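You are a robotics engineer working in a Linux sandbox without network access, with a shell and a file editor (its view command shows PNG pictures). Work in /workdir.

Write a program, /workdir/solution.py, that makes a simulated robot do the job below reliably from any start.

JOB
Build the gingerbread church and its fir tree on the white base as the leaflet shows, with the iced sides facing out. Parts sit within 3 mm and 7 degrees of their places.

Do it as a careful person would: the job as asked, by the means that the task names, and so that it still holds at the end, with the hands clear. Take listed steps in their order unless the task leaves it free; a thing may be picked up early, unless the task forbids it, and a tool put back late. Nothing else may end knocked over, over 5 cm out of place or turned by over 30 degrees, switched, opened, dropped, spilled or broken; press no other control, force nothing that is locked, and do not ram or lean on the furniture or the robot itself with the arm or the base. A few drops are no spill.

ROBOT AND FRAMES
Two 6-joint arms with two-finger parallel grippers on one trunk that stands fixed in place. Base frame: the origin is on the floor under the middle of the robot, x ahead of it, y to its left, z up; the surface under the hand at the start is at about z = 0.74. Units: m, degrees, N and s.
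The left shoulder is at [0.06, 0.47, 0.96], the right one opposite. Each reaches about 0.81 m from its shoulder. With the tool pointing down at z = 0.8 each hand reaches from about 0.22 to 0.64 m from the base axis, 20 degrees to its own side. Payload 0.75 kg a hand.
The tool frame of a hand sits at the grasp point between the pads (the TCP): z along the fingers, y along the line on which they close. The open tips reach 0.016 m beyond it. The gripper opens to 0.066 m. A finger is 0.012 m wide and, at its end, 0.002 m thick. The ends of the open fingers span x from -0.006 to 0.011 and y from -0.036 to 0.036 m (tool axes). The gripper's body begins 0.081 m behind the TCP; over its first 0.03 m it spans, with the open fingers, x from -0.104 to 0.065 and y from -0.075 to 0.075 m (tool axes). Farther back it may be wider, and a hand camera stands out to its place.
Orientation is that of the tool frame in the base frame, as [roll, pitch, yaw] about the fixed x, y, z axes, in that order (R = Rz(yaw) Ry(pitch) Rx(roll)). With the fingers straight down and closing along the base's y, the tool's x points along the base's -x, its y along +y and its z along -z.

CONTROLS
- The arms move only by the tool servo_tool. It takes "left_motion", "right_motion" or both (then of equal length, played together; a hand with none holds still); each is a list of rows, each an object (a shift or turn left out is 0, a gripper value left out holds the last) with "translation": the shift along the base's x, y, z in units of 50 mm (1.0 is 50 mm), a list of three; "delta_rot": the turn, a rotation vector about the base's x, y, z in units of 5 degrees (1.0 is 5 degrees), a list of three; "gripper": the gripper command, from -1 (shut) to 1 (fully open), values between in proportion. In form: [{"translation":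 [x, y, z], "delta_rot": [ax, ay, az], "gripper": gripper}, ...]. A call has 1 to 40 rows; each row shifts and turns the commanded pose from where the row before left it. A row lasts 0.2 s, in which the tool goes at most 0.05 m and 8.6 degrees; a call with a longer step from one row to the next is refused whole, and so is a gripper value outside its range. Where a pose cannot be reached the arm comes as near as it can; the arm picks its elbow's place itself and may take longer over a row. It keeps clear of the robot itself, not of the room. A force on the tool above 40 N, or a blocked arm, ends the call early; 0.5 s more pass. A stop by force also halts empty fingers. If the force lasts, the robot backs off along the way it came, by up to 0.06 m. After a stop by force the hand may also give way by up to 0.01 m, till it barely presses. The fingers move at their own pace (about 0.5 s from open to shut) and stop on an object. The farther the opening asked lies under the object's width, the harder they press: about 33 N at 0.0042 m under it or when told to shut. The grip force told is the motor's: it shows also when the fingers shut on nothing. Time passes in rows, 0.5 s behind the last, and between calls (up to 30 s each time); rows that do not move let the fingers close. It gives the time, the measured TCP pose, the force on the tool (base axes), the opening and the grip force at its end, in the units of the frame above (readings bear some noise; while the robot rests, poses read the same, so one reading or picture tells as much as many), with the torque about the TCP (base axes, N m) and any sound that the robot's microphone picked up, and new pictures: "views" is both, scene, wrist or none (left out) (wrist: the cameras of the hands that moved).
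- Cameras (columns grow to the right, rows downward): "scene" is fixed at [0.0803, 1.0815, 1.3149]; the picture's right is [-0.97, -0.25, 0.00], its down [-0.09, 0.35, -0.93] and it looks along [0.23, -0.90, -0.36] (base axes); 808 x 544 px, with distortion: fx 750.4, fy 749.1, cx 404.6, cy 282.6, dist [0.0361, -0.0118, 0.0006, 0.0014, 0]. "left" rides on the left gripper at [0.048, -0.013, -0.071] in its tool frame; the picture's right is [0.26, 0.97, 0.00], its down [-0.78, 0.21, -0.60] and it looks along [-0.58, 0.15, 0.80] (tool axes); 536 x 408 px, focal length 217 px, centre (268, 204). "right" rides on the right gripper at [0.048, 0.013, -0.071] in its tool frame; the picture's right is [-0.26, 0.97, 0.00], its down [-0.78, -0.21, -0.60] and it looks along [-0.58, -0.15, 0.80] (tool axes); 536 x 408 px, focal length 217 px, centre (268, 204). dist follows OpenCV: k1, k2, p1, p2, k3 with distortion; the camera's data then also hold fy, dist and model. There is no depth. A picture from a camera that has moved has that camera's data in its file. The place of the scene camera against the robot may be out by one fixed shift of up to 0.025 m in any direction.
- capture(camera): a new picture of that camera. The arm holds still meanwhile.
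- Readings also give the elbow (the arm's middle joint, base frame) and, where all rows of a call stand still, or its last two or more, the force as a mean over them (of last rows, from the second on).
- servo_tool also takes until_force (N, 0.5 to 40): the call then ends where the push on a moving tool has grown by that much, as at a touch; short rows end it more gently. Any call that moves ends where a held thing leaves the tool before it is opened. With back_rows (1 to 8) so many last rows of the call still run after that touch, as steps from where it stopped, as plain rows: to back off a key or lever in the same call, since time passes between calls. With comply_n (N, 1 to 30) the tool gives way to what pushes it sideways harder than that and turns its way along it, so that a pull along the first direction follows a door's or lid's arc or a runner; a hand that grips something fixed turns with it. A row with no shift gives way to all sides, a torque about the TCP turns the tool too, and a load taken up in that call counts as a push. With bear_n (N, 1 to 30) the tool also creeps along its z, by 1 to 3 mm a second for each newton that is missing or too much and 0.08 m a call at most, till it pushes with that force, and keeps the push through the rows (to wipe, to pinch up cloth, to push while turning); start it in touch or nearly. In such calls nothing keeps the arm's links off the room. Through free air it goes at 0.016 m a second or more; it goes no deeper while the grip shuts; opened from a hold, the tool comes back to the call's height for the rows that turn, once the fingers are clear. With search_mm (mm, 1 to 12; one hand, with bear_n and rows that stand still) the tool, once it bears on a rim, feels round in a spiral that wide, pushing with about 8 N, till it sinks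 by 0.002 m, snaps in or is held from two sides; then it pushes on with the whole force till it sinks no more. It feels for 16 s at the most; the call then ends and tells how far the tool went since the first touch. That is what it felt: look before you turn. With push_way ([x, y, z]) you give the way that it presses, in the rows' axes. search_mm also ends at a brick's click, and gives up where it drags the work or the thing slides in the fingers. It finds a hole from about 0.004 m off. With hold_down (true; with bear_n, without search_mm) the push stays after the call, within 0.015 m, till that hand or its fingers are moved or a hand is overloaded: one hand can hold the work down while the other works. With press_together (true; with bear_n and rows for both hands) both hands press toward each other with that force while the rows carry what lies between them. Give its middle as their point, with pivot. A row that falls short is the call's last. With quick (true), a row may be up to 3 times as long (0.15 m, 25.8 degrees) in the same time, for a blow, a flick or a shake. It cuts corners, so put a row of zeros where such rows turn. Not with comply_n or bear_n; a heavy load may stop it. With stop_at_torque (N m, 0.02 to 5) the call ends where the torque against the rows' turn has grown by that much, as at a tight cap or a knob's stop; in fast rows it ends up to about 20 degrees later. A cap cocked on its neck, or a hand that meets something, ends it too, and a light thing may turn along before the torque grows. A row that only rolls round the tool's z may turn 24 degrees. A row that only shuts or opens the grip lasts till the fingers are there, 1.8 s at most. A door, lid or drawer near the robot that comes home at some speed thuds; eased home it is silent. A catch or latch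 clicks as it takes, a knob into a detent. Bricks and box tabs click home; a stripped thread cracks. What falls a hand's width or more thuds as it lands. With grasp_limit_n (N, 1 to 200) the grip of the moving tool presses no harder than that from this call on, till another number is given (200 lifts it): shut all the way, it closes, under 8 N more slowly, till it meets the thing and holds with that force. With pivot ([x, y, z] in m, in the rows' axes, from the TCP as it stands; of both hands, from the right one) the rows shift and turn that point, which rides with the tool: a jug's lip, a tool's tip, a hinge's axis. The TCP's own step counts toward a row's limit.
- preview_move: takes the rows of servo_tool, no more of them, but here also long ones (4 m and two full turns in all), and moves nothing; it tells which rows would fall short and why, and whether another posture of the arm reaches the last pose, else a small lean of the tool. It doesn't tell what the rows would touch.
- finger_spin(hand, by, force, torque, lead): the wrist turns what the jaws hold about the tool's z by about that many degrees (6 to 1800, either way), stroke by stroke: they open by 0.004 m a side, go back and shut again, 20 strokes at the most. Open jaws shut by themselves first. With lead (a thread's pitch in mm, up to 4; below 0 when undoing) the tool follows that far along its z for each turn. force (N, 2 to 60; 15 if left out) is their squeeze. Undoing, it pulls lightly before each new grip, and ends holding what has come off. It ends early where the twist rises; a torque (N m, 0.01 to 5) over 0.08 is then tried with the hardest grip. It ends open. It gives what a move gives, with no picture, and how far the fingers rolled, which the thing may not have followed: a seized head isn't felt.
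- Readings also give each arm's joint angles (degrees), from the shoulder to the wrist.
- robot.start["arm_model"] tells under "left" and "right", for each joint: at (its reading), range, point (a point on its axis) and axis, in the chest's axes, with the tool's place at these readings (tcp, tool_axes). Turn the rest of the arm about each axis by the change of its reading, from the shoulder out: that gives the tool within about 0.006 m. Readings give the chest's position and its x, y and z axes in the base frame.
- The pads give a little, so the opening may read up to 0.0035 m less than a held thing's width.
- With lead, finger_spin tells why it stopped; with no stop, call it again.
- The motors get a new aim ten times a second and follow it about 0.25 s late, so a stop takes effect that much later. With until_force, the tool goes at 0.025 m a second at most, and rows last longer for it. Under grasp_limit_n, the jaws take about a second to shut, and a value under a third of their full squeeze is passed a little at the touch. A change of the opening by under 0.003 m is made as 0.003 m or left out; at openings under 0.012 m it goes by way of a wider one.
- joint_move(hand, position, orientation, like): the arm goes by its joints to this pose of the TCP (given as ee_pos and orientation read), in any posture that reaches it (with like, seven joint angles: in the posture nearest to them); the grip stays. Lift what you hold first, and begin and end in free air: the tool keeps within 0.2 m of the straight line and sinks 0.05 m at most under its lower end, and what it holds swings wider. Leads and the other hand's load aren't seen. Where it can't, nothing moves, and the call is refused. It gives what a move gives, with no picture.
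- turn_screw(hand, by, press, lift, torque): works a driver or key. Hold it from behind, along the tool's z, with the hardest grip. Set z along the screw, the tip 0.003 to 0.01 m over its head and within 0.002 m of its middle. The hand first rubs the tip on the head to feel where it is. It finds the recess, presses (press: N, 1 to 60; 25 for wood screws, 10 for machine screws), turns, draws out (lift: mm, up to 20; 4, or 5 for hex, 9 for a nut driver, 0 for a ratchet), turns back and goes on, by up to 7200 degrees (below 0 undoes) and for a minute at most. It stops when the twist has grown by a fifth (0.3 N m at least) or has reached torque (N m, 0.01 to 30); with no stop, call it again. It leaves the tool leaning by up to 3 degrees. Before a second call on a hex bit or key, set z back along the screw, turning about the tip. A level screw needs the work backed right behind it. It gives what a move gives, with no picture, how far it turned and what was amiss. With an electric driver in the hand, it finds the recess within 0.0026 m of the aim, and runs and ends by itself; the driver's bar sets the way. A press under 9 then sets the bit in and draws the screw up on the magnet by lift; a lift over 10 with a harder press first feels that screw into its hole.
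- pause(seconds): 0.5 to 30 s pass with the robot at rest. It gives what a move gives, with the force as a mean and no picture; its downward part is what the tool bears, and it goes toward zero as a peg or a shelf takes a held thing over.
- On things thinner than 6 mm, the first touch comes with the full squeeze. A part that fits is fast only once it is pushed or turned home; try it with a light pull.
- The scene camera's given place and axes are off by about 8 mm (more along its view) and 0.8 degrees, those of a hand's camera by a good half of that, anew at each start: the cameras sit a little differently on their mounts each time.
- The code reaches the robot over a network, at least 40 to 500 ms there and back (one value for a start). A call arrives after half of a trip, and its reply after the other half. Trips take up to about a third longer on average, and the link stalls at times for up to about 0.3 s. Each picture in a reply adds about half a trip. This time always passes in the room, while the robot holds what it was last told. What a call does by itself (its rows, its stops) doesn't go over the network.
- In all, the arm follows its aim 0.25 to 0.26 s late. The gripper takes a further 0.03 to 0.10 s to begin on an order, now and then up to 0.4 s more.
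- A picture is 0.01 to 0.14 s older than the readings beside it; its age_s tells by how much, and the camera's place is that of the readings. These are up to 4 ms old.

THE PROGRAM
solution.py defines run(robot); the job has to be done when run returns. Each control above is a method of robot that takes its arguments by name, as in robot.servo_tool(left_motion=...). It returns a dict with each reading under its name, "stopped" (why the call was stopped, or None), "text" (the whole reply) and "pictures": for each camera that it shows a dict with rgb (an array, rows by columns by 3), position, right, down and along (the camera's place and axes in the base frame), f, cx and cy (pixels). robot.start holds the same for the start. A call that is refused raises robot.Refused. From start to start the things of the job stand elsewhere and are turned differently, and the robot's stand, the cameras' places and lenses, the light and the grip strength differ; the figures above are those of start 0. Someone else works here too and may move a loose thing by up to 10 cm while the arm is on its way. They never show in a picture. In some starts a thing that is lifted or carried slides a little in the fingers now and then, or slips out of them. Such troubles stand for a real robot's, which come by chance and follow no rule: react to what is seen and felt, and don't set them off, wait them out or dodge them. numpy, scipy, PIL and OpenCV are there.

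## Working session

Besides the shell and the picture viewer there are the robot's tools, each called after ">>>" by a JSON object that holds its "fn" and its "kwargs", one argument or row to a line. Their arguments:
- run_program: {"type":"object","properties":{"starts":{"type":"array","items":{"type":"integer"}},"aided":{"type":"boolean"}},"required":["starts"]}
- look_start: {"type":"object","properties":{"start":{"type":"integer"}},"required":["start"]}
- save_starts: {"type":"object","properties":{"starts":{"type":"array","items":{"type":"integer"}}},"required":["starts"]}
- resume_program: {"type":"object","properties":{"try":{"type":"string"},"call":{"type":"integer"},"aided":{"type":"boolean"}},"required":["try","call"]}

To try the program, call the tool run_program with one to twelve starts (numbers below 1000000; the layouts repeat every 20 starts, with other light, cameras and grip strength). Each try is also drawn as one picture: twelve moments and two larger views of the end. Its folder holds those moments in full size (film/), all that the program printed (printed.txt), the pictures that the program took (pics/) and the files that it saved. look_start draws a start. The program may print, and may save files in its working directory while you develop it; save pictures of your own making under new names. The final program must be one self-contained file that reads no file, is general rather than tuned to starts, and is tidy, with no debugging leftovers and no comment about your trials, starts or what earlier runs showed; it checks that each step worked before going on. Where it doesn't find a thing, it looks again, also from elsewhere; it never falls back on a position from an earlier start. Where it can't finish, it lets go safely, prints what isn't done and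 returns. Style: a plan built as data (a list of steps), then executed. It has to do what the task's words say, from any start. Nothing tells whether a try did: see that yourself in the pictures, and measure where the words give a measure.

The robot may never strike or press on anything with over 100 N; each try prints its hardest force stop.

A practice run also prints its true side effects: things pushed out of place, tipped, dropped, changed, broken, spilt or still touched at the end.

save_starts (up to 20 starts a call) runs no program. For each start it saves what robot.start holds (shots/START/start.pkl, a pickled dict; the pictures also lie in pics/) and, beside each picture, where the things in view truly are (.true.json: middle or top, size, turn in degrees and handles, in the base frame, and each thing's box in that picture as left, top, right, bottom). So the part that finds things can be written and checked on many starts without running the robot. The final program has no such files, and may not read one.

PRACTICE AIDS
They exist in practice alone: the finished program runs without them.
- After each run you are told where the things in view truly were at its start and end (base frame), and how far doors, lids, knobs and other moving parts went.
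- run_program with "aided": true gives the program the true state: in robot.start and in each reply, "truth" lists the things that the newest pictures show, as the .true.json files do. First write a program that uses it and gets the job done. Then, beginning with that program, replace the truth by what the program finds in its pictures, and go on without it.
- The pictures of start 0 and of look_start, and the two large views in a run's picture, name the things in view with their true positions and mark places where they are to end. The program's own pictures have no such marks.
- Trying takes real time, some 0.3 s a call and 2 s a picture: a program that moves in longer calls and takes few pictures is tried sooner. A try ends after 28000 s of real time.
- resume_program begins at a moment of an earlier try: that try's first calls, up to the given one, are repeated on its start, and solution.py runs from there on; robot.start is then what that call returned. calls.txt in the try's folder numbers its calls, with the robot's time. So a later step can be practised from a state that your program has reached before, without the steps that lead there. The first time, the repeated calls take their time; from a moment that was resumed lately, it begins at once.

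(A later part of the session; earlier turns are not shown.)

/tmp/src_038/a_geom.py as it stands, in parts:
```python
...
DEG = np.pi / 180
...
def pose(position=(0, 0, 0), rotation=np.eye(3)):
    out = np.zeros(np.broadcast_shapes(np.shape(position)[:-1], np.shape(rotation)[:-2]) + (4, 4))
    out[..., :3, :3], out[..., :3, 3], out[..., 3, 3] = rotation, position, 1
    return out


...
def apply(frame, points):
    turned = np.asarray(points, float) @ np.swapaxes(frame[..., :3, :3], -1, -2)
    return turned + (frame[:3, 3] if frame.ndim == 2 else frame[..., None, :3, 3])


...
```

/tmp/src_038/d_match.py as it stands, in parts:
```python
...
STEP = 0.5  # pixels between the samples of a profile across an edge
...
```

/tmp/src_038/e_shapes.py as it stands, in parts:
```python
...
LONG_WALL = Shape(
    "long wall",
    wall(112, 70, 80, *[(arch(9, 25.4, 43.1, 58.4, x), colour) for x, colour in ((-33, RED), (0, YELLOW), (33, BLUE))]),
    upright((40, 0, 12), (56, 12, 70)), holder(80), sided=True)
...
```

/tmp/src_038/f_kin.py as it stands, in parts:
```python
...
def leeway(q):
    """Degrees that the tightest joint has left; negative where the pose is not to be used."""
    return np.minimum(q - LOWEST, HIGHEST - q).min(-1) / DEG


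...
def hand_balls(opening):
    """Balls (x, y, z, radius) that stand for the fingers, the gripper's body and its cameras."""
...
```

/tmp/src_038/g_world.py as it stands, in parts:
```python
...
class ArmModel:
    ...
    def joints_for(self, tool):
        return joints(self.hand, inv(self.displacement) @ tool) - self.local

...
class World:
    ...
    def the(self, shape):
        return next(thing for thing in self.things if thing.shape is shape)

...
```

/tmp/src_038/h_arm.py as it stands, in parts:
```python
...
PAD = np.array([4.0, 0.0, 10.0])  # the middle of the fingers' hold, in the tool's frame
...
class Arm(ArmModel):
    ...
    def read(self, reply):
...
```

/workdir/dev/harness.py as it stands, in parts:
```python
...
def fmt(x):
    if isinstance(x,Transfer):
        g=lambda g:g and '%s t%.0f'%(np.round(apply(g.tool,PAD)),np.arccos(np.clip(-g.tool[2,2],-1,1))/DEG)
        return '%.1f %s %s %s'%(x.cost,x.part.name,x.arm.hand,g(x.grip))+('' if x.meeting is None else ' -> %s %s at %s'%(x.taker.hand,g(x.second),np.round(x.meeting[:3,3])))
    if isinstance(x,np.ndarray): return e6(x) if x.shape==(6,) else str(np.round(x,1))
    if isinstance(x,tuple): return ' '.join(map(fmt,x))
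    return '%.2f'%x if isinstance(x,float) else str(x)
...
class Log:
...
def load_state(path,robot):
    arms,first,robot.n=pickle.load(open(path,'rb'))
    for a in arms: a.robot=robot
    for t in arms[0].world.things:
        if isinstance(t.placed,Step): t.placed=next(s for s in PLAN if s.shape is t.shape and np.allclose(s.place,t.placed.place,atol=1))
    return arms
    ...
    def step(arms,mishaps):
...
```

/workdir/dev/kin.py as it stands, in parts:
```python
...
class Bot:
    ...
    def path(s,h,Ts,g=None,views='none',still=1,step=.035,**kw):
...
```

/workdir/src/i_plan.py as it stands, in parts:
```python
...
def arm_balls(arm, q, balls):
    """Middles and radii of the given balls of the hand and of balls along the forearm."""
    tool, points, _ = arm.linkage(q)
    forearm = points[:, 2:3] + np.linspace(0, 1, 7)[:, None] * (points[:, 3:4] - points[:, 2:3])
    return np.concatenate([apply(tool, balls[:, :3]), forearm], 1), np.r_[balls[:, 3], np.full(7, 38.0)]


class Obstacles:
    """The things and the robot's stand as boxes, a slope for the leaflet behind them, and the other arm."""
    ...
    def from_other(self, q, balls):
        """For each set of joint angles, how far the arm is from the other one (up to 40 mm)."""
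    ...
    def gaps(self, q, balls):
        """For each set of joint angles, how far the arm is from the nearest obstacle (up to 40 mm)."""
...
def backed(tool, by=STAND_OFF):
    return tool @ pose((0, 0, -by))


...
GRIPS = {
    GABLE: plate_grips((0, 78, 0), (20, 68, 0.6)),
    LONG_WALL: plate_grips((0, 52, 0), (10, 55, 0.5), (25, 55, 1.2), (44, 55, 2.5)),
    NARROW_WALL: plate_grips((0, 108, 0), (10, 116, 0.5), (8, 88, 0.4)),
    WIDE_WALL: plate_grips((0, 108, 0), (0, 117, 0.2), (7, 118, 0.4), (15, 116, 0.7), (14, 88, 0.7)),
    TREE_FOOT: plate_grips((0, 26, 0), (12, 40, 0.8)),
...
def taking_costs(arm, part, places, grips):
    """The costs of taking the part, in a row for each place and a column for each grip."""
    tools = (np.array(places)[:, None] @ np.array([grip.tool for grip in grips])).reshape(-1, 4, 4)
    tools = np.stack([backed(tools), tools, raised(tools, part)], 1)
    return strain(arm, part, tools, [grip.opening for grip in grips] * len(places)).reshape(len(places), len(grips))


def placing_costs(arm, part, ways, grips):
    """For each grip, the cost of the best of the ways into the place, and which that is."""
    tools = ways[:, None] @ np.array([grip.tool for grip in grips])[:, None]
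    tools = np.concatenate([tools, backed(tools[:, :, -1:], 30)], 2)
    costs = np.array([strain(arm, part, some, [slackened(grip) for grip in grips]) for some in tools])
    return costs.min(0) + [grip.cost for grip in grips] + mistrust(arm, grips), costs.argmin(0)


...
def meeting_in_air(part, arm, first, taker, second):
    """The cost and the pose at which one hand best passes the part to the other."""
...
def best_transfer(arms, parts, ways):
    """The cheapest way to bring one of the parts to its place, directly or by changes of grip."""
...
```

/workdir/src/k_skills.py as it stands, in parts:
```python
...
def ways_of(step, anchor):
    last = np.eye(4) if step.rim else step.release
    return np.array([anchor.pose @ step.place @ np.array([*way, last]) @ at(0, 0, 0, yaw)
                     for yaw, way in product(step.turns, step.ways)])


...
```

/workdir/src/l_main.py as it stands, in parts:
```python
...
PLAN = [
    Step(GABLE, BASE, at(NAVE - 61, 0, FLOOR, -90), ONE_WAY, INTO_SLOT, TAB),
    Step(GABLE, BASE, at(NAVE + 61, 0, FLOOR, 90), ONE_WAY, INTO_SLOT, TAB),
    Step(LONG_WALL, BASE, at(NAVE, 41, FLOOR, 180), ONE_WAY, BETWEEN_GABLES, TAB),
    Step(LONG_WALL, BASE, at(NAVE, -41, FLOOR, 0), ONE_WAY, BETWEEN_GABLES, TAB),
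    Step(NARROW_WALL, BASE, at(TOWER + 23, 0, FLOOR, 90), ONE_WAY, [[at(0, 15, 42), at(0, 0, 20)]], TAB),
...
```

```bash
cd /workdir && cat dev/stub.py; grep -h "transfer" runs/036_start92/out.txt | head -30; cat > /tmp/g1.py <<'E'
import sys; sys.path[:0]=['/workdir/dev','/workdir/src']
from harness import *
class O: pass
import itertools
for run in sys.argv[1:]:
  for i in range(16):
    try: arms=load_state('/workdir/runs/%s/state%02d.pkl'%(run,i),O())
    except FileNotFoundError: continue
    w=arms[0].world; step=PLAN[i]; anchor=w.the(step.anchor)
    parts=[t for t in w.things if t.shape is step.shape and not t.placed]
    m=best_transfer(arms,parts,ways_of(step,anchor))
    if m.meeting is None or not m.in_air: continue
    a,t,p=m.arm,m.taker,m.part
    a.q=a.wanted=a.joints_for(m.meeting@m.grip.tool); a.opening=6
    goal=t.joints_for(backed(m.meeting@m.second.tool))
    ob=Obstacles(t,[p]); b=hand_balls(m.second.opening)
    print(run,i,fmt(m),'| leeway',np.round(leeway(a.q),1),np.round(leeway(goal),1),'other',ob.from_other(goal[None],b).round(1),'all',ob.gaps(goal[None],b).round(1),flush=True)
E
python /tmp/g1.py 036_start92 029_start72
```

```text
import sys; sys.path.insert(0,'/workdir/dev')
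from harness import go
def run(robot): go(robot)
13 transfer 4.8 gable wall right [20.  0. 68.] t60 -> left [-20.   0.  68.] t0 at [281.  22. 947.]
29 transfer 1.0 gable wall left [-20.   0.  68.] t0
41 transfer 4.7 gable wall right [20.  0. 68.] t50 -> left [ 0.  0. 78.] t30 at [297. -40. 929.]
57 transfer 1.0 gable wall left [-1.  0. 78.] t30
72 transfer 6.9 long wall right [44.  0. 55.] t70 -> left [10.  0. 55.] t10 at [201.  49. 936.]
87 transfer 1.7 long wall left [12. -0. 56.] t10
103 transfer 1.6 long wall right [ 0.  0. 52.] t20
132 transfer 0.5 narrow tower wall left [  0.   0. 108.] t0
155 transfer 0.1 narrow tower wall left [  0.   0. 108.] t0
172 transfer 0.8 wide tower wall left [  0.   0. 117.] t10
188 transfer 0.7 wide tower wall left [  0.   0. 117.] t0
206 transfer 5.0 roof left [ 0.  0. 18.] t10 -> left [ 0.  0. 18.] t40 at [302. 235. 749.]
224 transfer 1.6 roof left [ 1.  0. 18.] t40
236 transfer 0.5 roof left [ 0.  0. 18.] t0
252 transfer 2.3 peppermint stick right [0. 0. 3.] t30
267 transfer 6.3 tower lid right [ 0.  0. 12.] t10 -> left [ 0.  0. 12.] t0 at [302.   8. 749.]
284 transfer 0.9 tower lid left [-0. -0. 10.] t0
299 transfer 1.7 fir tree foot left [12.  0. 40.] t20
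317 transfer 0.8 spire foot left [ 0.  0. 23.] t10
339 transfer 1.2 fir tree top left [ 0.  0. 55.] t10
357 transfer 0.7 spire top left [ 0.  0. 64.] t10
036_start92 0 4.8 gable wall right [20.  0. 68.] t60 -> left [-20.   0.  68.] t0 at [281.  22. 947.] | leeway 40.8 48.7 other [-10.9] all [-10.9]
036_start92 1 4.7 gable wall right [20.  0. 68.] t50 -> left [ 0.  0. 78.] t30 at [297. -40. 929.] | leeway 47.5 46.6 other [14.6] all [14.6]
036_start92 2 6.9 long wall right [44.  0. 55.] t70 -> left [10.  0. 55.] t10 at [201.  49. 936.] | leeway 42.6 44.7 other [-15.8] all [-15.8]
029_start72 0 4.8 gable wall right [20.  0. 68.] t60 -> left [-20.   0.  68.] t0 at [281.  22. 948.] | leeway 40.4 48.2 other [-10.9] all [-10.9]
029_start72 1 4.7 gable wall right [20.  0. 68.] t50 -> left [ 0.  0. 78.] t30 at [297. -40. 930.] | leeway 47.5 46.5 other [14.6] all [14.6]
029_start72 2 6.9 long wall right [44.  0. 55.] t70 -> left [10.  0. 55.] t10 at [201.  49. 936.] | leeway 42.7 44.3 other [-15.8] all [-15.8]
```

View /workdir/runs/039_start112/film.png

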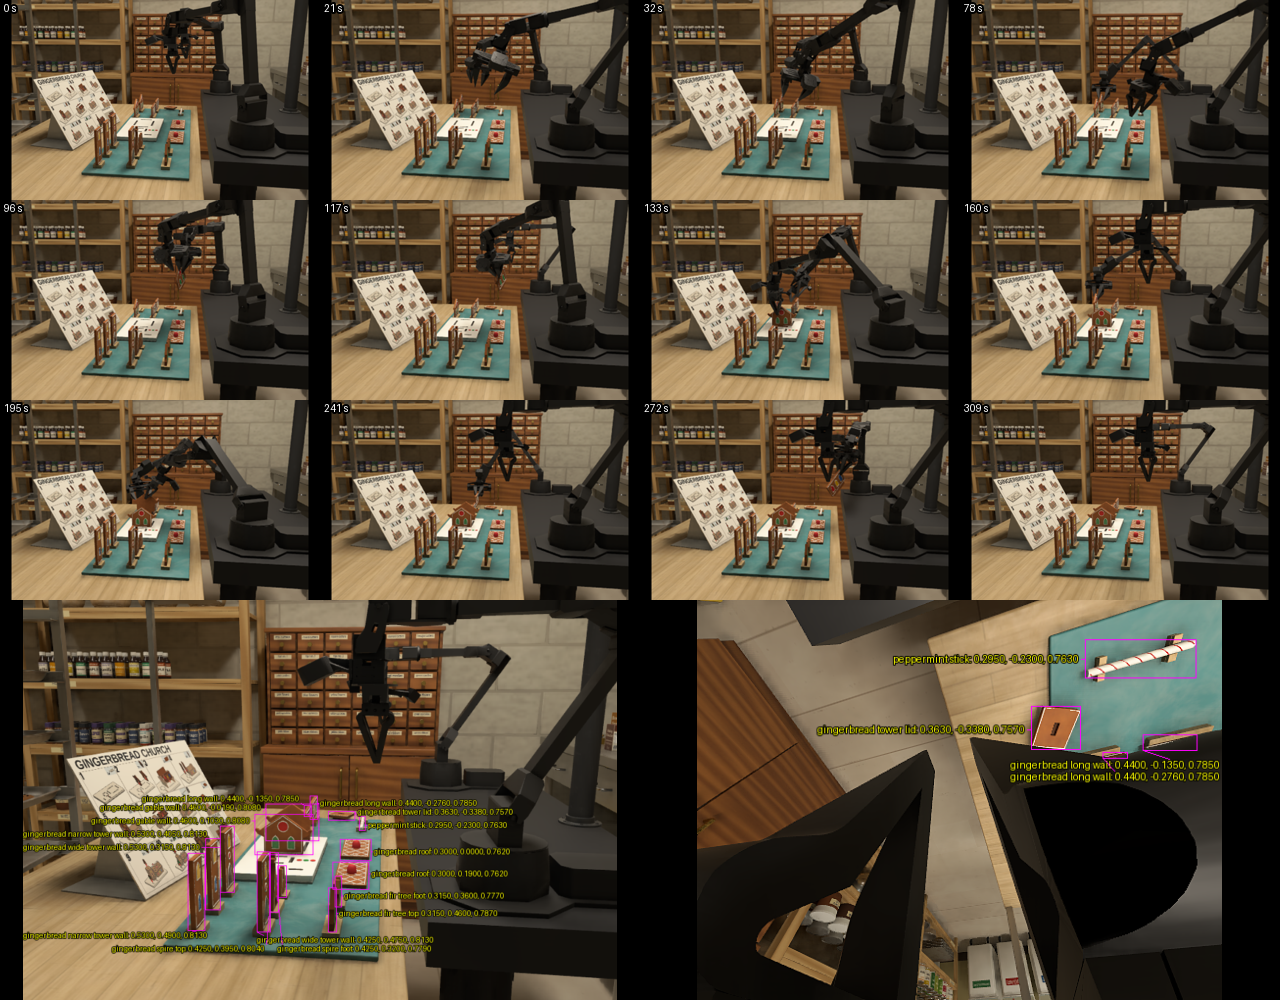

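```bash
cd /workdir && cat src/f_kin.py && sed -n 1,148p src/h_arm.py
```

```text
from e_shapes import *  # DEV

# ---------------------------------------------------------------- the robot's own geometry

SIDE = {"left": 1, "right": -1}
UPPER_ARM, FOREARM, HAND = np.array([60.0, 0, 300]), 300.0, 199.7
CRANK = np.arctan2(UPPER_ARM[0], UPPER_ARM[2])
LOWEST, HIGHEST = np.array([-150, -95, 30, -150, 16, -168]) * DEG, np.array([150, 66, 160, 150, 120, 168]) * DEG
DOWN = np.diag([-1.0, 1.0, -1.0])
WIDEST = 66.0
FINGER = np.array([(0.1, 16), (8.3, 16), (19.4, -32), (24.7, -42.3), (27.3, -46.8), (27.3, -49.5), (25.7, -53),
                   (18, -70), (-10, -70), (-25, -54)])  # its outline in the tool's x and z


def shoulder(hand):
    return np.array([60.0, 470.0 * SIDE[hand], 960.0])


def camera_mount(hand):
    s = SIDE[hand]
    axes = [[0.2555 * s, 0.9668, 0], [-0.776, 0.205 * s, -0.5966], [-0.5768, 0.1525 * s, 0.8025]]
    return pose((48, -12.8 * s, -71.2), orthonormal(axes))


def chain(hand, q):
    """For joint angles (one set or many): the tool's pose, and a point and direction of each axis."""
    q = np.moveaxis(np.asarray(q, float), -1, 0)
    waist = rz(q[0])
    upper = waist @ ry(q[1])
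    fore = upper @ ry(q[2] - np.pi / 2)
    rolled = fore @ rx(q[3])
    last = rolled @ ry(q[4]) @ rx(q[5])
    elbow = shoulder(hand) + upper @ UPPER_ARM
    root, wrist = np.broadcast_to(shoulder(hand), elbow.shape), elbow + FOREARM * fore[..., 0]
    axes = [waist[..., 2], waist[..., 1], waist[..., 1], fore[..., 0], rolled[..., 1], last[..., 0]]
    tool = pose(wrist + HAND * last[..., 0], last @ ry(np.pi / 2))
    return tool, np.stack([root, root, elbow, wrist, wrist, wrist], -2), np.stack(axes, -2)


def joints(hand, tool):
    """The joint angles for tool poses; out of reach, the elbow comes out straight."""
    wrist = tool[..., :3, 3] - HAND * tool[..., :3, 2] - shoulder(hand)
    out, upper = np.hypot(wrist[..., 0], wrist[..., 1]), norm(UPPER_ARM)
    bend = np.arccos(np.clip(((wrist ** 2).sum(-1) - upper ** 2 - FOREARM ** 2) / (2 * upper * FOREARM), -1, 1))
    waist = np.arctan2(wrist[..., 1], wrist[..., 0])
    lean = np.arctan2(out, wrist[..., 2]) - np.arctan2(FOREARM * np.sin(bend), upper + FOREARM * np.cos(bend))
    rest = ry(np.pi / 2 - lean - bend) @ rz(-waist) @ tool[..., :3, :3] @ ry(-np.pi / 2)
    return np.stack([waist, lean - CRANK, bend + CRANK, np.arctan2(rest[..., 1, 0], -rest[..., 2, 0]),
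                     np.arccos(np.clip(rest[..., 0, 0], -1, 1)), np.arctan2(rest[..., 0, 1], rest[..., 0, 2])], -1)


def leeway(q):
    """Degrees that the tightest joint has left; negative where the pose is not to be used."""
    return np.minimum(q - LOWEST, HIGHEST - q).min(-1) / DEG


def gravity_torques(hand, q):
    """Roughly what each joint bears of the arm's weight, in N m."""
    tool, points, axes = chain(hand, q)
    root, elbow, wrist = (points[..., k, :] for k in (1, 2, 3))
    links = ((root + elbow) / 2, 2), ((elbow + wrist) / 2, 3), (wrist + 85 * tool[..., :3, 2], 6)
    return sum((axes * np.cross(centre[..., None, :] - points, -0.008 * UP)).sum(-1) * (np.arange(6) < carried)
               for centre, carried in links)


def finger_sides(opening):
    """The outlines of the inner and the outer side of both fingers, in the tool's frame."""
    back = 16 - FINGER[:, 1]
    sides = [np.c_[FINGER[:, 0], opening / 2 + y, FINGER[:, 1]] for y in (0.1 * back, 2 + 0.39 * np.minimum(back, 72))]
    return np.array([[side * [1, sign, 1] for side in sides] for sign in (1, -1)])


@cache
def hand_balls(opening):
    """Balls (x, y, z, radius) that stand for the fingers, the gripper's body and its cameras."""
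    balls = [(48, 0, -82, 28), (-55, 0, -115, 30), (-88, 0, -115, 32), (0, 0, -135, 36), (0, 0, -175, 36)]
    balls += [(x, y, -88, 20) for x in (-12, 20) for y in (-57, -28, 0, 28, 57)]
    for back in (0, 5, 11, 18, 26, 36, 48, 62):
        xs = np.linspace(-0.36 * back, 8.3 + 0.23 * back + 5 * (back > 50), 2 + back // 14)
        for x, y, sign in product(xs, (0.1 * back, 2 + 0.39 * back), (-1, 1)):
            balls.append((x, sign * (opening / 2 + y), 16 - back, 0.03 * back))
    return np.array(balls, float)


def hand_mask(lens, camera, opening):
    """Which pixels a hand covers, for a camera given in its tool's frame."""
    mask = np.zeros((lens.height, lens.width), np.uint8)
    for inner, outer in apply(inv(camera), finger_sides(opening)):
        for polygon in [inner, outer, *np.stack([inner, np.roll(inner, 1, 0), np.roll(outer, 1, 0), outer], 1)]:
            polygon = lens.project(clip_near(polygon))
            if len(polygon):
                cv2.fillPoly(mask, [np.rint(np.clip(polygon, -2e4, 2e4)).astype(np.int32)], 1)
    if norm(camera[:3, 3] - camera_mount("left")[:3, 3]) > 45:
        for *middle, radius in hand_balls(opening):
            near = apply(inv(camera), middle)
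            if near[2] > radius > 10:
                cv2.circle(mask, lens.project(near).astype(int).tolist(), int(lens.f * radius / near[2]), 1, -1)
    return mask


def seat_of_camera(hand, lens, rgb, opening):
    """The camera's pose on the hand, from where the dark fingers show in its picture."""
    light = np.log(np.clip(rgb.max(2), 25, 130).astype(np.float32))
    shares = np.linspace(0, 1, 12)[:, None]
    tails, runs = [], []
    for inner, outer in finger_sides(opening):
        for a, b, length in ((outer[1], outer[2], 0.7), (inner[0], inner[-1], 0.9), (inner[0], inner[1], 1.0)):
            tails.append(a + (b - a) * length * shares)
            runs.append(np.tile((b - a) / norm(b - a), (len(shares), 1)))
    tails, runs, camera = np.vstack(tails), np.vstack(runs), camera_mount(hand)
    here, ahead = (lens.project(apply(inv(camera), points)) for points in (tails, tails + runs))
    outward = (ahead - here)[:, ::-1] * [-1, 1] / np.linalg.norm(ahead - here, axis=1)[:, None]
    outward *= np.repeat([-1, 1, -1, 1, -1, 1], len(shares))[:, None]
    for step, count, blur in ((1.5, 8, 3.0), (0.5, 4, 1.5), (0.15, 4, 0.8)):
        shifts = np.array(list(product(range(-count, count + 1), repeat=3))) * step
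        pixels = lens.project(apply(inv(camera), tails - shifts[:, None]))
        soft = cv2.GaussianBlur(light, (0, 0), blur)
        outside, inside = (cv2.remap(soft, (pixels + k * blur * outward).astype(np.float32), None, cv2.INTER_LINEAR,
                                     borderMode=cv2.BORDER_REPLICATE) for k in (1, -1))
        camera = shifted(camera, shifts[np.argmax((outside - inside).sum(1))])
    return camera
from g_world import *  # DEV

# ---------------------------------------------------------------- driving an arm

STICTION = np.array([0.14, 0.82, 0.3, 0.03, 0.05, 0.0]) * DEG  # how far each joint's aim has to lead it
SAG = np.array([0, -0.175, -0.07, -0.6, -0.5, 0]) * DEG  # and how much farther for each N m that it bears
PAD = np.array([4.0, 0.0, 10.0])  # the middle of the fingers' hold, in the tool's frame
EMPTY = 1.5  # newtons of squeeze under which the fingers hold nothing


class Trouble(Exception):
    """A step did not come out as it should."""


class Lost(Trouble):
    """A thing is not where it was believed to be."""

    def __init__(self, thing, how):
        super().__init__(f"the {thing.name} {how}")
        self.thing = thing


def between(path, shift=30.0, turn=6.0):
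    """Joint angles along a path, in steps of at most so many millimetres and degrees."""
    out = []
    for a, b in zip(path, path[1:]):
        tools = chain("left", np.linspace(a, b, 7))[0]
        far = np.linalg.norm(np.diff(tools[:, :3], axis=0), axis=1).sum(0)
        count = int(max(far[3] / shift, norm(far[:3]) / np.sqrt(2) / (turn * DEG))) + 1
        out += list(np.linspace(a, b, count + 1)[1:])
    return np.array(out).reshape(-1, 6)


def play_of(thing):
    """How a thing can move by itself: between the fingers, over the mat, along its groove or in its socket."""
    if isinstance(thing.parent, Arm):
        near, far = ((3, 0.5, 1), (18, 0, 3)) if thing.shape is STICK else ((3, 0.5, 3), (18, 0, 18))
        return Play(inv(thing.local) @ pose(PAD), spread(near, (2, 8, 2)), spread(far, (0, 25, 0)))
    if thing.parent.shape is MAT:
        return Play(thing.level(), spread((15, 15, 0), (0, 0, 10)), spread((40, 40, 0), (0, 0, 30)))
    if thing.shape is STICK:
        return Play(np.eye(4), spread((4, 1, 0.2), (0, 0.2, 1)), spread((12, 3, 0), (0, 0, 2)))
    return Play(pose(thing.shape.boxes[0, 0]), spread(4, 6), spread(8, 8))


class Arm(ArmModel):
    def __init__(self, robot, world, hand):
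        super().__init__(world, hand)
        self.robot, self.other, self.view = robot, None, None
        self.held, self.grip, self.failed = None, None, []  # failed: the grips of attempts that went wrong
        self.read(robot.start)
        self.halt()

    def halt(self):
        """Takes the arm to be at rest where it is."""
        self.wanted, self.lead = self.q, np.zeros(6)
        self.aim, self.unsure = self.q + SAG * gravity_torques(self.hand, self.q), 20.0  # the command, and its doubt

    def read(self, reply):
        self.reply = reply
        if self.hand in reply["pictures"]:
            self.view = View(reply["pictures"][self.hand])
        turn = Rotation.from_euler("xyz", reply[self.hand + "_orientation"], degrees=True)
        self.moved_to(joints(self.hand, pose(np.array(reply[self.hand + "_ee_pos"]) * 1000, turn.as_matrix())))
        self.opening = reply[self.hand + "_grip_width"] * 1000
        self.squeeze = reply[self.hand + "_grip_force"]
        self.force = np.array(reply[self.hand + "_wrist_force"])

    def rows(self, path, pace):
        """Rows along a path of joint angles, eased at its ends, with each aim ahead of its joint by the stiction."""
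        stops = [self.wanted, *between([self.wanted, *path], 44 * pace, 7.8 * min(1.0, 1.5 * pace))]
        if len(stops) > 2 and pace > 0.15:
            ending = np.outer([0.55, 0.85, 1], stops[-1] - stops[-2]) + stops[-2]
            stops = [stops[0], 0.6 * stops[0] + 0.4 * stops[1], *stops[1:-1], *ending]
        rows = []
        for q in stops[1:]:
            self.lead = np.clip(self.lead + 20 * (q - self.wanted), -STICTION, STICTION)
            last, self.wanted, self.aim = self.aim, q, q + self.lead + SAG * gravity_torques(self.hand, q)
            step = gap(*chain(self.hand, [self.aim, last])[0])
            count = int(max(norm(step[:3]) / 49.5, norm(step[3:]) / (8.5 * DEG))) + 1
            rows += [{"translation": (step[:3] / 50 / count).tolist(),
                      "delta_rot": (step[3:] / DEG / 5 / count).tolist()} for _ in range(count)]
        return rows

    def move(self, path=(), opening=None, look=None, pace=1.0, rest=0, touching=False):
        """Follows a path of joint angles, then looks at a thing (or, with True, at whatever is there)."""
        self.unsure += 0.1 + np.abs(np.diff([self.wanted, *path], axis=0)).sum(0).max() / (6 * DEG)
        rows = self.rows(path, pace) + [{} for _ in range(rest if len(path) else max(rest, 1))]
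        if opening is not None:
            rows[0]["gripper"] = float(np.clip(2 * opening / WIDEST - 1, -1, 1))
        while rows:
            some, rows = rows[:40], rows[40:]
            views = "wrist" if look and not rows else "none"
            self.read(self.robot.servo_tool(**{self.hand + "_motion": some}, views=views))
            short = not rows and norm(gap(*chain(self.hand, [self.wanted, self.q])[0])[:3]) > (18 if touching else 11)
            stopped = short or self.reply["stopped"] or "commanded pose" in self.reply["text"]
            if stopped:
                note("STOP", short, self.reply["stopped"], self.reply["text"][:300])  # DEV
                self.other.read(self.reply)
                self.other.halt()
                self.halt()
            for arm in (self, self.other):
                if arm.held and arm.squeeze < EMPTY:
                    part, arm.held = arm.held, None
                    raise Lost(part, "slipped out of the fingers")
            if stopped and len(path):
                raise Trouble(f"the {self.hand} arm was stopped")
        HOOK[1](self, len(path), pace, touching)  # DEV
        if len(path) and not touching:
            gain = self.unsure / (self.unsure + 1 + 6 * pace)
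            self.aim, self.unsure = self.aim - gain * (self.wanted - self.q), (1 - gain) * self.unsure
        if not touching:
            self.wanted = self.q
        if look:
            self.study(self.held if look is True else look)

    def look(self, thing=True):
        self.move(look=thing, touching=True)

    def study(self, thing=None):
        """Fits the model to the newest picture of this hand's camera, allowing for the thing to have shifted."""
        self.other.read(self.reply)
        self.view.hide_hands(self.camera.pose, (self, self.other))
        self.world.explain(self.view, self, thing, thing and play_of(thing))
        if thing and isinstance(thing.parent, Arm):
            thing.unsettle(spread((0.15, 0.05, 0.15), (0.3, 0.3, 0.2)), play_of(thing).pivot)

    def straight(self, *tools):
        """Joint angles that lead the tool straight through these poses."""
        path, last = [], self.tool_at(self.wanted)
        for tool in tools:
            step = gap(tool, last)
            count = int(max(norm(step[:3]) / 20, norm(step[3:]) / (6 * DEG))) + 1
            path += [pose(last[:3, 3] + step[:3] * k / count, rot(step[3:] * k / count) @ last[:3, :3])
                     for k in range(1, count + 1)]
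            last = tool
        path = self.joints_for(np.array(path))
        if leeway(path).min() < -9 or np.abs(np.diff([self.wanted, *path], axis=0)).max() > 60 * DEG:
            raise Trouble(f"the {self.hand} hand cannot reach there")
        return path

    def settle(self, tool):
        """Nudges the tool until its readings put it at the pose."""
        for _ in range(3):
            off = gap(tool, self.pose)
            if norm(off[:3]) < 1.5 and norm(off[3:]) < 1.5 * DEG:
                return
            self.move(self.straight(tool), pace=0.1)
```

```bash
cd /workdir && cat > /tmp/g2.py <<'E'
import sys; sys.path[:0]=['/workdir/dev','/workdir/src']
from harness import *
class O: pass
for run,i in (('036_start92',0),('036_start92',2)):
    arms=load_state('/workdir/runs/%s/state%02d.pkl'%(run,i),O())
    w=arms[0].world; step=PLAN[i]; anchor=w.the(step.anchor)
    parts=[t for t in w.things if t.shape is step.shape and not t.placed]
    m=best_transfer(arms,parts,ways_of(step,anchor))
    a,t,p=m.arm,m.taker,m.part
    print(fmt(m))
    for bg,bt in ((0,40),(0,30),(0,20),(0,10),(0,0),(10,0),(20,0),(40,0)):
        qa=a.joints_for(backed(m.meeting@m.grip.tool,bg)); qt=t.joints_for(backed(m.meeting@m.second.tool,bt))
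        ba,bb=hand_balls(6),hand_balls(26)
        (ma,ra),(mb,rb)=arm_balls(a,qa[None],ba),arm_balls(t,qt[None],bb)
        D=cdist(ma[0],mb[0])-ra[:,None]-rb; k,l=np.unravel_index(D.argmin(),D.shape)
        print(bg,bt,D.min().round(1),'giver',ba[k] if k<len(ba) else ('forearm',k-len(ba)),'taker',bb[l] if l<len(bb) else ('forearm',l-len(bb)))
E
python /tmp/g2.py; grep -n "def hand_balls" -B25 -A25 src/*.py | cut -c1-170
```

```text
4.8 gable wall right [20.  0. 68.] t60 -> left [-20.   0.  68.] t0 at [281.  22. 947.]
0 40 -0.9 giver [ -88.    0. -115.   32.] taker [ 48.   0. -82.  28.]
0 30 1.6 giver [ -88.    0. -115.   32.] taker [ 48.   0. -82.  28.]
0 20 5.6 giver [ -88.    0. -115.   32.] taker [ 48.   0. -82.  28.]
0 10 10.8 giver [ -88.    0. -115.   32.] taker [ 48.   0. -82.  28.]
0 0 16.9 giver [ -88.    0. -115.   32.] taker [ 48.   0. -82.  28.]
10 0 24.9 giver [-22.32   9.2  -46.     1.86] taker [ 48.   0. -82.  28.]
20 0 28.7 giver [-22.32   9.2  -46.     1.86] taker [ 48.   0. -82.  28.]
40 0 35.4 giver [-12.96   6.6  -20.     1.08] taker [ 48.   0. -82.  28.]
6.9 long wall right [44.  0. 55.] t70 -> left [10.  0. 55.] t10 at [201.  49. 936.]
0 40 -5.8 giver [ -88.    0. -115.   32.] taker [ 48.   0. -82.  28.]
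0 30 -2.1 giver [ -88.    0. -115.   32.] taker [ 48.   0. -82.  28.]
0 20 3.1 giver [ -88.    0. -115.   32.] taker [ 48.   0. -82.  28.]
0 10 9.3 giver [ -88.    0. -115.   32.] taker [ 48.   0. -82.  28.]
0 0 14.3 giver [-22.32   9.2  -46.     1.86] taker [ 48.   0. -82.  28.]
10 0 16.2 giver [-22.32   9.2  -46.     1.86] taker [ 48.   0. -82.  28.]
20 0 20.1 giver [-22.32   9.2  -46.     1.86] taker [ 48.   0. -82.  28.]
40 0 26.6 giver [-12.96   6.6  -20.     1.08] taker [ 48.   0. -82.  28.]
src/f_kin.py-49-                     np.arccos(np.clip(rest[..., 0, 0], -1, 1)), np.arctan2(rest[..., 0, 1], rest[..., 0, 2])], -1)
src/f_kin.py-50-
src/f_kin.py-51-
src/f_kin.py-52-def leeway(q):
src/f_kin.py-53-    """Degrees that the tightest joint has left; negative where the pose is not to be used."""
src/f_kin.py-54-    return np.minimum(q - LOWEST, HIGHEST - q).min(-1) / DEG
src/f_kin.py-55-
src/f_kin.py-56-
src/f_kin.py-57-def gravity_torques(hand, q):
src/f_kin.py-58-    """Roughly what each joint bears of the arm's weight, in N m."""
src/f_kin.py-59-    tool, points, axes = chain(hand, q)
src/f_kin.py-60-    root, elbow, wrist = (points[..., k, :] for k in (1, 2, 3))
src/f_kin.py-61-    links = ((root + elbow) / 2, 2), ((elbow + wrist) / 2, 3), (wrist + 85 * tool[..., :3, 2], 6)
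src/f_kin.py-62-    return sum((axes * np.cross(centre[..., None, :] - points, -0.008 * UP)).sum(-1) * (np.arange(6) < carried)
src/f_kin.py-63-               for centre, carried in links)
src/f_kin.py-64-
src/f_kin.py-65-
src/f_kin.py-66-def finger_sides(opening):
src/f_kin.py-67-    """The outlines of the inner and the outer side of both fingers, in the tool's frame."""
src/f_kin.py-68-    back = 16 - FINGER[:, 1]
src/f_kin.py-69-    sides = [np.c_[FINGER[:, 0], opening / 2 + y, FINGER[:, 1]] for y in (0.1 * back, 2 + 0.39 * np.minimum(back, 72))]
src/f_kin.py-70-    return np.array([[side * [1, sign, 1] for side in sides] for sign in (1, -1)])
src/f_kin.py-71-
src/f_kin.py-72-
src/f_kin.py-73-@cache
src/f_kin.py:74:def hand_balls(opening):
src/f_kin.py-75-    """Balls (x, y, z, radius) that stand for the fingers, the gripper's body and its cameras."""
src/f_kin.py-76-    balls = [(48, 0, -82, 28), (-55, 0, -115, 30), (-88, 0, -115, 32), (0, 0, -135, 36), (0, 0, -175, 36)]
src/f_kin.py-77-    balls += [(x, y, -88, 20) for x in (-12, 20) for y in (-57, -28, 0, 28, 57)]
src/f_kin.py-78-    for back in (0, 5, 11, 18, 26, 36, 48, 62):
src/f_kin.py-79-        xs = np.linspace(-0.36 * back, 8.3 + 0.23 * back + 5 * (back > 50), 2 + back // 14)
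src/f_kin.py-80-        for x, y, sign in product(xs, (0.1 * back, 2 + 0.39 * back), (-1, 1)):
src/f_kin.py-81-            balls.append((x, sign * (opening / 2 + y), 16 - back, 0.03 * back))
src/f_kin.py-82-    return np.array(balls, float)
src/f_kin.py-83-
src/f_kin.py-84-
src/f_kin.py-85-def hand_mask(lens, camera, opening):
src/f_kin.py-86-    """Which pixels a hand covers, for a camera given in its tool's frame."""
src/f_kin.py-87-    mask = np.zeros((lens.height, lens.width), np.uint8)
src/f_kin.py-88-    for inner, outer in apply(inv(camera), finger_sides(opening)):
src/f_kin.py-89-        for polygon in [inner, outer, *np.stack([inner, np.roll(inner, 1, 0), np.roll(outer, 1, 0), outer], 1)]:
src/f_kin.py-90-            polygon = lens.project(clip_near(polygon))
src/f_kin.py-91-            if len(polygon):
src/f_kin.py-92-                cv2.fillPoly(mask, [np.rint(np.clip(polygon, -2e4, 2e4)).astype(np.int32)], 1)
src/f_kin.py-93-    if norm(camera[:3, 3] - camera_mount("left")[:3, 3]) > 45:
src/f_kin.py-94-        for *middle, radius in hand_balls(opening):
src/f_kin.py-95-            near = apply(inv(camera), middle)
src/f_kin.py-96-            if near[2] > radius > 10:
src/f_kin.py-97-                cv2.circle(mask, lens.project(near).astype(int).tolist(), int(lens.f * radius / near[2]), 1, -1)
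src/f_kin.py-98-    return mask
src/f_kin.py-99-
```

```bash
cd /workdir && ls -d runs/03[5-8]_* runs/029_* | while read d; do n=$(ls $d/state*.pkl 2>/dev/null | wc -l); s=${d##*start}; echo "$d $((s%20)) $n"; done | sort -k2 -n | awk '$3==16'
```

```text
runs/036_start60 0 16
runs/038_start80 0 16
runs/036_start61 1 16
runs/038_start61 1 16
runs/036_start62 2 16
runs/029_start43 3 16
runs/036_start63 3 16
runs/038_start83 3 16
runs/038_start44 4 16
runs/036_start65 5 16
runs/038_start66 6 16
runs/036_start67 7 16
runs/036_start68 8 16
runs/029_start49 9 16
runs/038_start69 9 16
runs/038_start70 10 16
runs/038_start71 11 16
runs/029_start72 12 16
runs/036_start92 12 16
runs/029_start53 13 16
runs/036_start73 13 16
runs/038_start93 13 16
runs/036_start74 14 16
runs/038_start75 15 16
runs/036_start76 16 16
runs/038_start77 17 16
runs/038_start78 18 16
runs/036_start79 19 16
```

```bash
cd /workdir && cat > /tmp/g3.py <<'E'
import sys; sys.path[:0]=['/workdir/dev','/workdir/src']
from harness import *
import i_plan,re
class O: pass
old=i_plan.hands_apart
def least(first,second,k=1.0):
    balls = [hand_balls(grip.opening if grip.flat else grip.width) for grip in (first, second)]
    out=[]
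    for backs in ((0,20),(0,40),(20,0),(40,0)):
        middles = [apply(backed(grip.tool,b), own[:, :3]) for grip, own,b in zip((first, second), balls,backs)]
        out.append((cdist(*middles) - k * (balls[0][:, 3:] + balls[1][:, 3])).min())
    return min(out)
def new(a,b): return old(a,b) and least(a,b)>5
for run in sys.argv[1:]:
  L=open('/workdir/runs/%s/out.txt'%run).read().split('\n'); steps=[]; cur=None
  for l in L:
    if ' STEP ' in l: cur=int(l.split()[2])
    if ' transfer ' in l and '->' in l and cur not in steps and cur not in (8,9,10,11): steps.append(cur)
  for i in steps:
    arms=load_state('/workdir/runs/%s/state%02d.pkl'%(run,i),O())
    w=arms[0].world; step=PLAN[i]; anchor=w.the(step.anchor)
    parts=[t for t in w.things if t.shape is step.shape and not t.placed]
    i_plan.hands_apart=old
    m=best_transfer(arms,parts,ways_of(step,anchor))
    if m.meeting is None or not m.in_air: continue
    g=least(m.grip,m.second)
    print(run,i,fmt(m),'| %.1f'%g,flush=True)
    if g<=5:
        i_plan.hands_apart=new; t=time.time()
        m=best_transfer(arms,parts,ways_of(step,anchor))
        print('      NEW',fmt(m),m.in_air and '| %.1f'%least(m.grip,m.second),'%.1fs'%(time.time()-t),flush=True)
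E
(python /tmp/g3.py 036_start60 036_start61 036_start62 036_start63 038_start83 038_start44 036_start65 038_start66 036_start67 036_start68 038_start69 > /tmp/g3a.txt &  python /tmp/g3.py 038_start70 038_start71 036_start92 036_start73 036_start74 038_start75 036_start76 038_start77 038_start78 036_start79 > /tmp/g3b.txt; wait); cat /tmp/g3a.txt /tmp/g3b.txt
```

```text
036_start63 5 3.9 narrow tower wall left [-8.  0. 88.] t50 -> right [  0.   0. 108.] t20 at [219.   1. 903.] | 2.6
      NEW 4.1 narrow tower wall left [-8.  0. 88.] t50 -> right [  0.   0. 108.] t30 at [213.  -6. 903.] | 10.5 0.4s
036_start63 6 5.5 wide tower wall left [14.  0. 88.] t40 -> right [  7.   0. 118.] t30 at [201. -20. 895.] | 8.5
036_start63 13 5.4 spire foot left [10.  0. 44.] t10 -> right [ 0.  0. 23.] t60 at [223.  -3. 963.] | 5.4
038_start83 5 3.9 narrow tower wall left [-8.  0. 88.] t50 -> right [  0.   0. 108.] t20 at [219.   1. 900.] | 2.6
      NEW 4.2 narrow tower wall left [-8.  0. 88.] t50 -> right [  0.   0. 108.] t30 at [213.  -6. 900.] | 10.5 0.4s
038_start83 6 5.4 wide tower wall left [14.  0. 88.] t40 -> right [  7.   0. 118.] t30 at [201. -20. 893.] | 8.5
038_start83 13 5.4 spire foot left [10.  0. 44.] t20 -> right [ 0.  0. 23.] t50 at [220.   0. 962.] | 4.9
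      NEW 5.4 spire foot left [10.  0. 44.] t10 -> right [ 0.  0. 23.] t60 at [223.  -3. 962.] | 5.4 0.5s
036_start92 0 4.8 gable wall right [20.  0. 68.] t60 -> left [-20.   0.  68.] t0 at [281.  22. 947.] | -0.9
      NEW 5.0 gable wall right [20.  0. 68.] t70 -> left [ 0.  0. 78.] t10 at [184. -41. 941.] | 22.1 0.3s
036_start92 1 4.7 gable wall right [20.  0. 68.] t50 -> left [ 0.  0. 78.] t30 at [297. -40. 929.] | 17.6
036_start92 2 6.9 long wall right [44.  0. 55.] t70 -> left [10.  0. 55.] t10 at [201.  49. 936.] | -5.8
      NEW 14.6 long wall right [ 0.  0. 52.] t0 -> right [-25.   0.  55.] t60 at [ 441. -272.  749.] False 2.6s
036_start73 4 7.8 narrow tower wall left [ 10.   0. 116.] t0 -> right [-10.   0. 116.] t80 at [282.  -2. 921.] | 14.4
036_start73 5 4.8 narrow tower wall left [-8.  0. 88.] t50 -> right [  0.   0. 108.] t30 at [213.  -6. 903.] | 10.5
036_start73 6 7.9 wide tower wall left [14.  0. 88.] t40 -> right [  7.   0. 118.] t40 at [195. -28. 898.] | 11.5
036_start73 13 6.3 spire foot left [10.  0. 44.] t10 -> right [ 0.  0. 23.] t60 at [223.  -3. 964.] | 5.4
```

```bash
cd /workdir && cat > /tmp/g4.py <<'E'
exec(open('/tmp/g3.py').read().split('for run in')[0])
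arms=load_state('/workdir/runs/036_start92/state02.pkl',O())
w=arms[0].world; step=PLAN[2]; anchor=w.the(step.anchor)
parts=[t for t in w.things if t.shape is step.shape and not t.placed]
G=GRIPS[LONG_WALL]; ways=ways_of(step,anchor)
d=lambda g:'%s z%s y%+.0f'%(np.round(apply(g.tool,PAD)),np.round(np.arctan2(g.tool[0,2],-g.tool[2,2])/DEG),g.tool[1,1])
for a in arms:
    c=placing_costs(a,parts[0],ways,G)[0]
    print(a.hand,'placing',[(d(G[k]),round(c[k],1)) for k in np.argsort(c) if c[k]<np.inf])
pc=placing_costs(arms[0],parts[0],ways,G)[0]
for p in parts:
  for a in arms:
    c=taking_costs(a,p,[p.pose],G)[0]+[0.4*g.cost for g in G]
    print(p.pose[:3,3].round(),a.hand,'taking',np.isfinite(c).sum())
    if a.hand=='right':
        R=[]
        for i,j in product(np.nonzero(np.isfinite(c))[0],np.nonzero(np.isfinite(pc))[0]):
            if old(G[i],G[j]): R.append((c[i]+pc[j],d(G[i]),d(G[j]),least(G[i],G[j]),i,j))
        for r in sorted(R)[:12]: print('   %.1f %s -> %s gap %.1f'%r[:4],meeting_in_air(p,a,G[r[4]],arms[0],G[r[5]])[0])
E
python /tmp/g4.py; grep -n "" runs/036_start92/out.txt | sed -n '/STEP 2 /,/STEP 3 /p' | cut -c1-200 | head -40
```

```text
left placing [('[ 0.  0. 52.] z-20.0 y+1', np.float64(0.9)), ('[ 0.  0. 52.] z-20.0 y-1', np.float64(1.2)), ('[ 0.  0. 52.] z-10.0 y+1', np.float64(1.2)), ('[-10.   0.  55.] z-20.0 y+1', np.float64(1.4)), ('[-10.   0.  55.] z-30.0 y+1', np.float64(1.6)), ('[10.  0. 55.] z-10.0 y+1', np.float64(1.6)), ('[10.  0. 55.] z-10.0 y-1', np.float64(1.7)), ('[-10.   0.  55.] z-20.0 y-1', np.float64(1.7)), ('[-25.   0.  55.] z-30.0 y+1', np.float64(2.2)), ('[ 0.  0. 52.] z-10.0 y-1', np.float64(2.3)), ('[10.  0. 55.] z-20.0 y-1', np.float64(2.3)), ('[-25.   0.  55.] z-20.0 y+1', np.float64(2.3)), ('[ 0.  0. 52.] z-30.0 y+1', np.float64(2.7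)), ('[-25.   0.  55.] z-20.0 y-1', np.float64(2.7)), ('[ 0.  0. 52.] z-30.0 y-1', np.float64(3.1)), ('[10.  0. 55.] z-20.0 y+1', np.float64(3.2)), ('[-10.   0.  55.] z-10.0 y+1', np.float64(3.5)), ('[25.  0. 55.] z-10.0 y-1', np.float64(3.6)), ('[25.  0. 55.] z-10.0 y+1', np.float64(3.7)), ('[-44.   0.  55.] z-30.0 y+1', np.float64(4.5)), ('[-44.   0.  55.] z-20.0 y+1', np.float64(5.2)), ('[-44.   0.  55.] z-30.0 y-1', np.float64(5.4))]
right placing []
[ 439. -132.  749.] left taking 1
[ 439. -132.  749.] right taking 87
[ 440. -272.  749.] left taking 0
[ 440. -272.  749.] right taking 150
   4.1 [44.  0. 55.] z-70.0 y-1 -> [10.  0. 55.] z-10.0 y-1 gap -5.8 0.25409238292718833
   4.7 [44.  0. 55.] z-70.0 y-1 -> [ 0.  0. 52.] z-10.0 y-1 gap 4.5 0.2447759391357465
91:72 STEP 2 long wall
92:72 transfer 6.9 long wall right [44.  0. 55.] t70 -> left [10.  0. 55.] t10 at [201.  49. 936.]
93:73 #35 r t217/521 long wall 519 0.52 2726 0.87 | 0.67 0.52 0.49 0.33
94:74 #36 r t221/531 long wall 908 0.47 5105 0.94 | 0.55 0.47 0.45 0.00
95:74 grasp [-0.09 -0.98 0.43 | 0.06 0.30 0.17]
96:75 shut 3.10 6.70 26.70
97:76 #37 r t227/542 long wall 622 0.43 4291 0.94 | 0.64 0.43 0.29 0.42
98:78 #38 r t240/565 long wall 703 0.43 4339 0.94 | 0.88 0.43 0.46 0.46
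99:79 #39 l t246/575 long wall 336 0.87 3386 0.98 | 0.80
100:80 #40 l t249/581 long wall 412 0.55 6392 0.98 | 0.77 0.55 0.61 0.36
101:80 grasp [1.75 0.52 0.43 | 0.37 -0.07 0.13]
102:84 shut 3.10 6.70 25.80
103:87 transfer 1.7 long wall left [12. -0. 56.] t10
104:88 #41 l t268/614 long wall 465 0.57 7050 0.99 | 0.87 0.57 0.61 0.40
105:91 #42 r t280/639 long wall 235 0.65 5514 0.99 | 0.86 0.65 0.68
106:92 #43 l t286/652 long wall 402 0.33 6552 0.99 | 0.58 0.33 0.40 0.00
107:92 above [0.28 -0.89 20.07 | -0.32 -0.03 0.34]
108:93 hover [ 1.5 -0.9  1.8] [-8.8  7.3  0.7]
109:94 hover [-1.9  0.6 -2.9] [ 3.  -3.2  3.5]
110:95 hover [-0.7  0.1 -1.1] [ 7.5 -7.4  0.1]
111:96 peck 0 [ 0. -0.] [-1.04 0.40 10.19 | 0.09 0.17 0.02] 8.50 [ 0.5 -0.4  2.7] 27.00
112:97 peck 0 [ 0. -0.] [-0.84 0.21 8.59 | 0.09 0.17 0.02] 6.69 [ 1.3 -1.   3.5] 26.50
113:98 peck 0 [ 0. -0.] [-0.84 0.44 6.80 | 0.19 0.17 -0.01] 5.09 [0.2 1.  2.5] 26.20
114:99 peck 0 [ 0. -0.] [-0.36 0.47 0.80 | 0.10 0.18 -0.01] -0.20 [0.  0.9 2.3] 26.40
115:100 peck 0 [ 0. -0.] [-0.56 0.25 0.30 | 0.10 0.18 0.09] -2.50 [ 1.9 -2.1  4.8] 26.70
116:101 #44 r t297/673 long wall 130 0.84 4107 1.00 | 0.86
117:101 seen [-0.54 0.44 0.06 | 0.38 0.15 0.04]
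118:103 #45 l t300/682 long wall 446 0.67 4227 0.99 | 0.65 0.67 0.66 0.55
119:103 PLACED long wall [-0.72 0.86 -0.42 | 0.79 0.22 -0.16] [-0.4 -0.6 -0.4]
120:103 STEP 3 long wall
```

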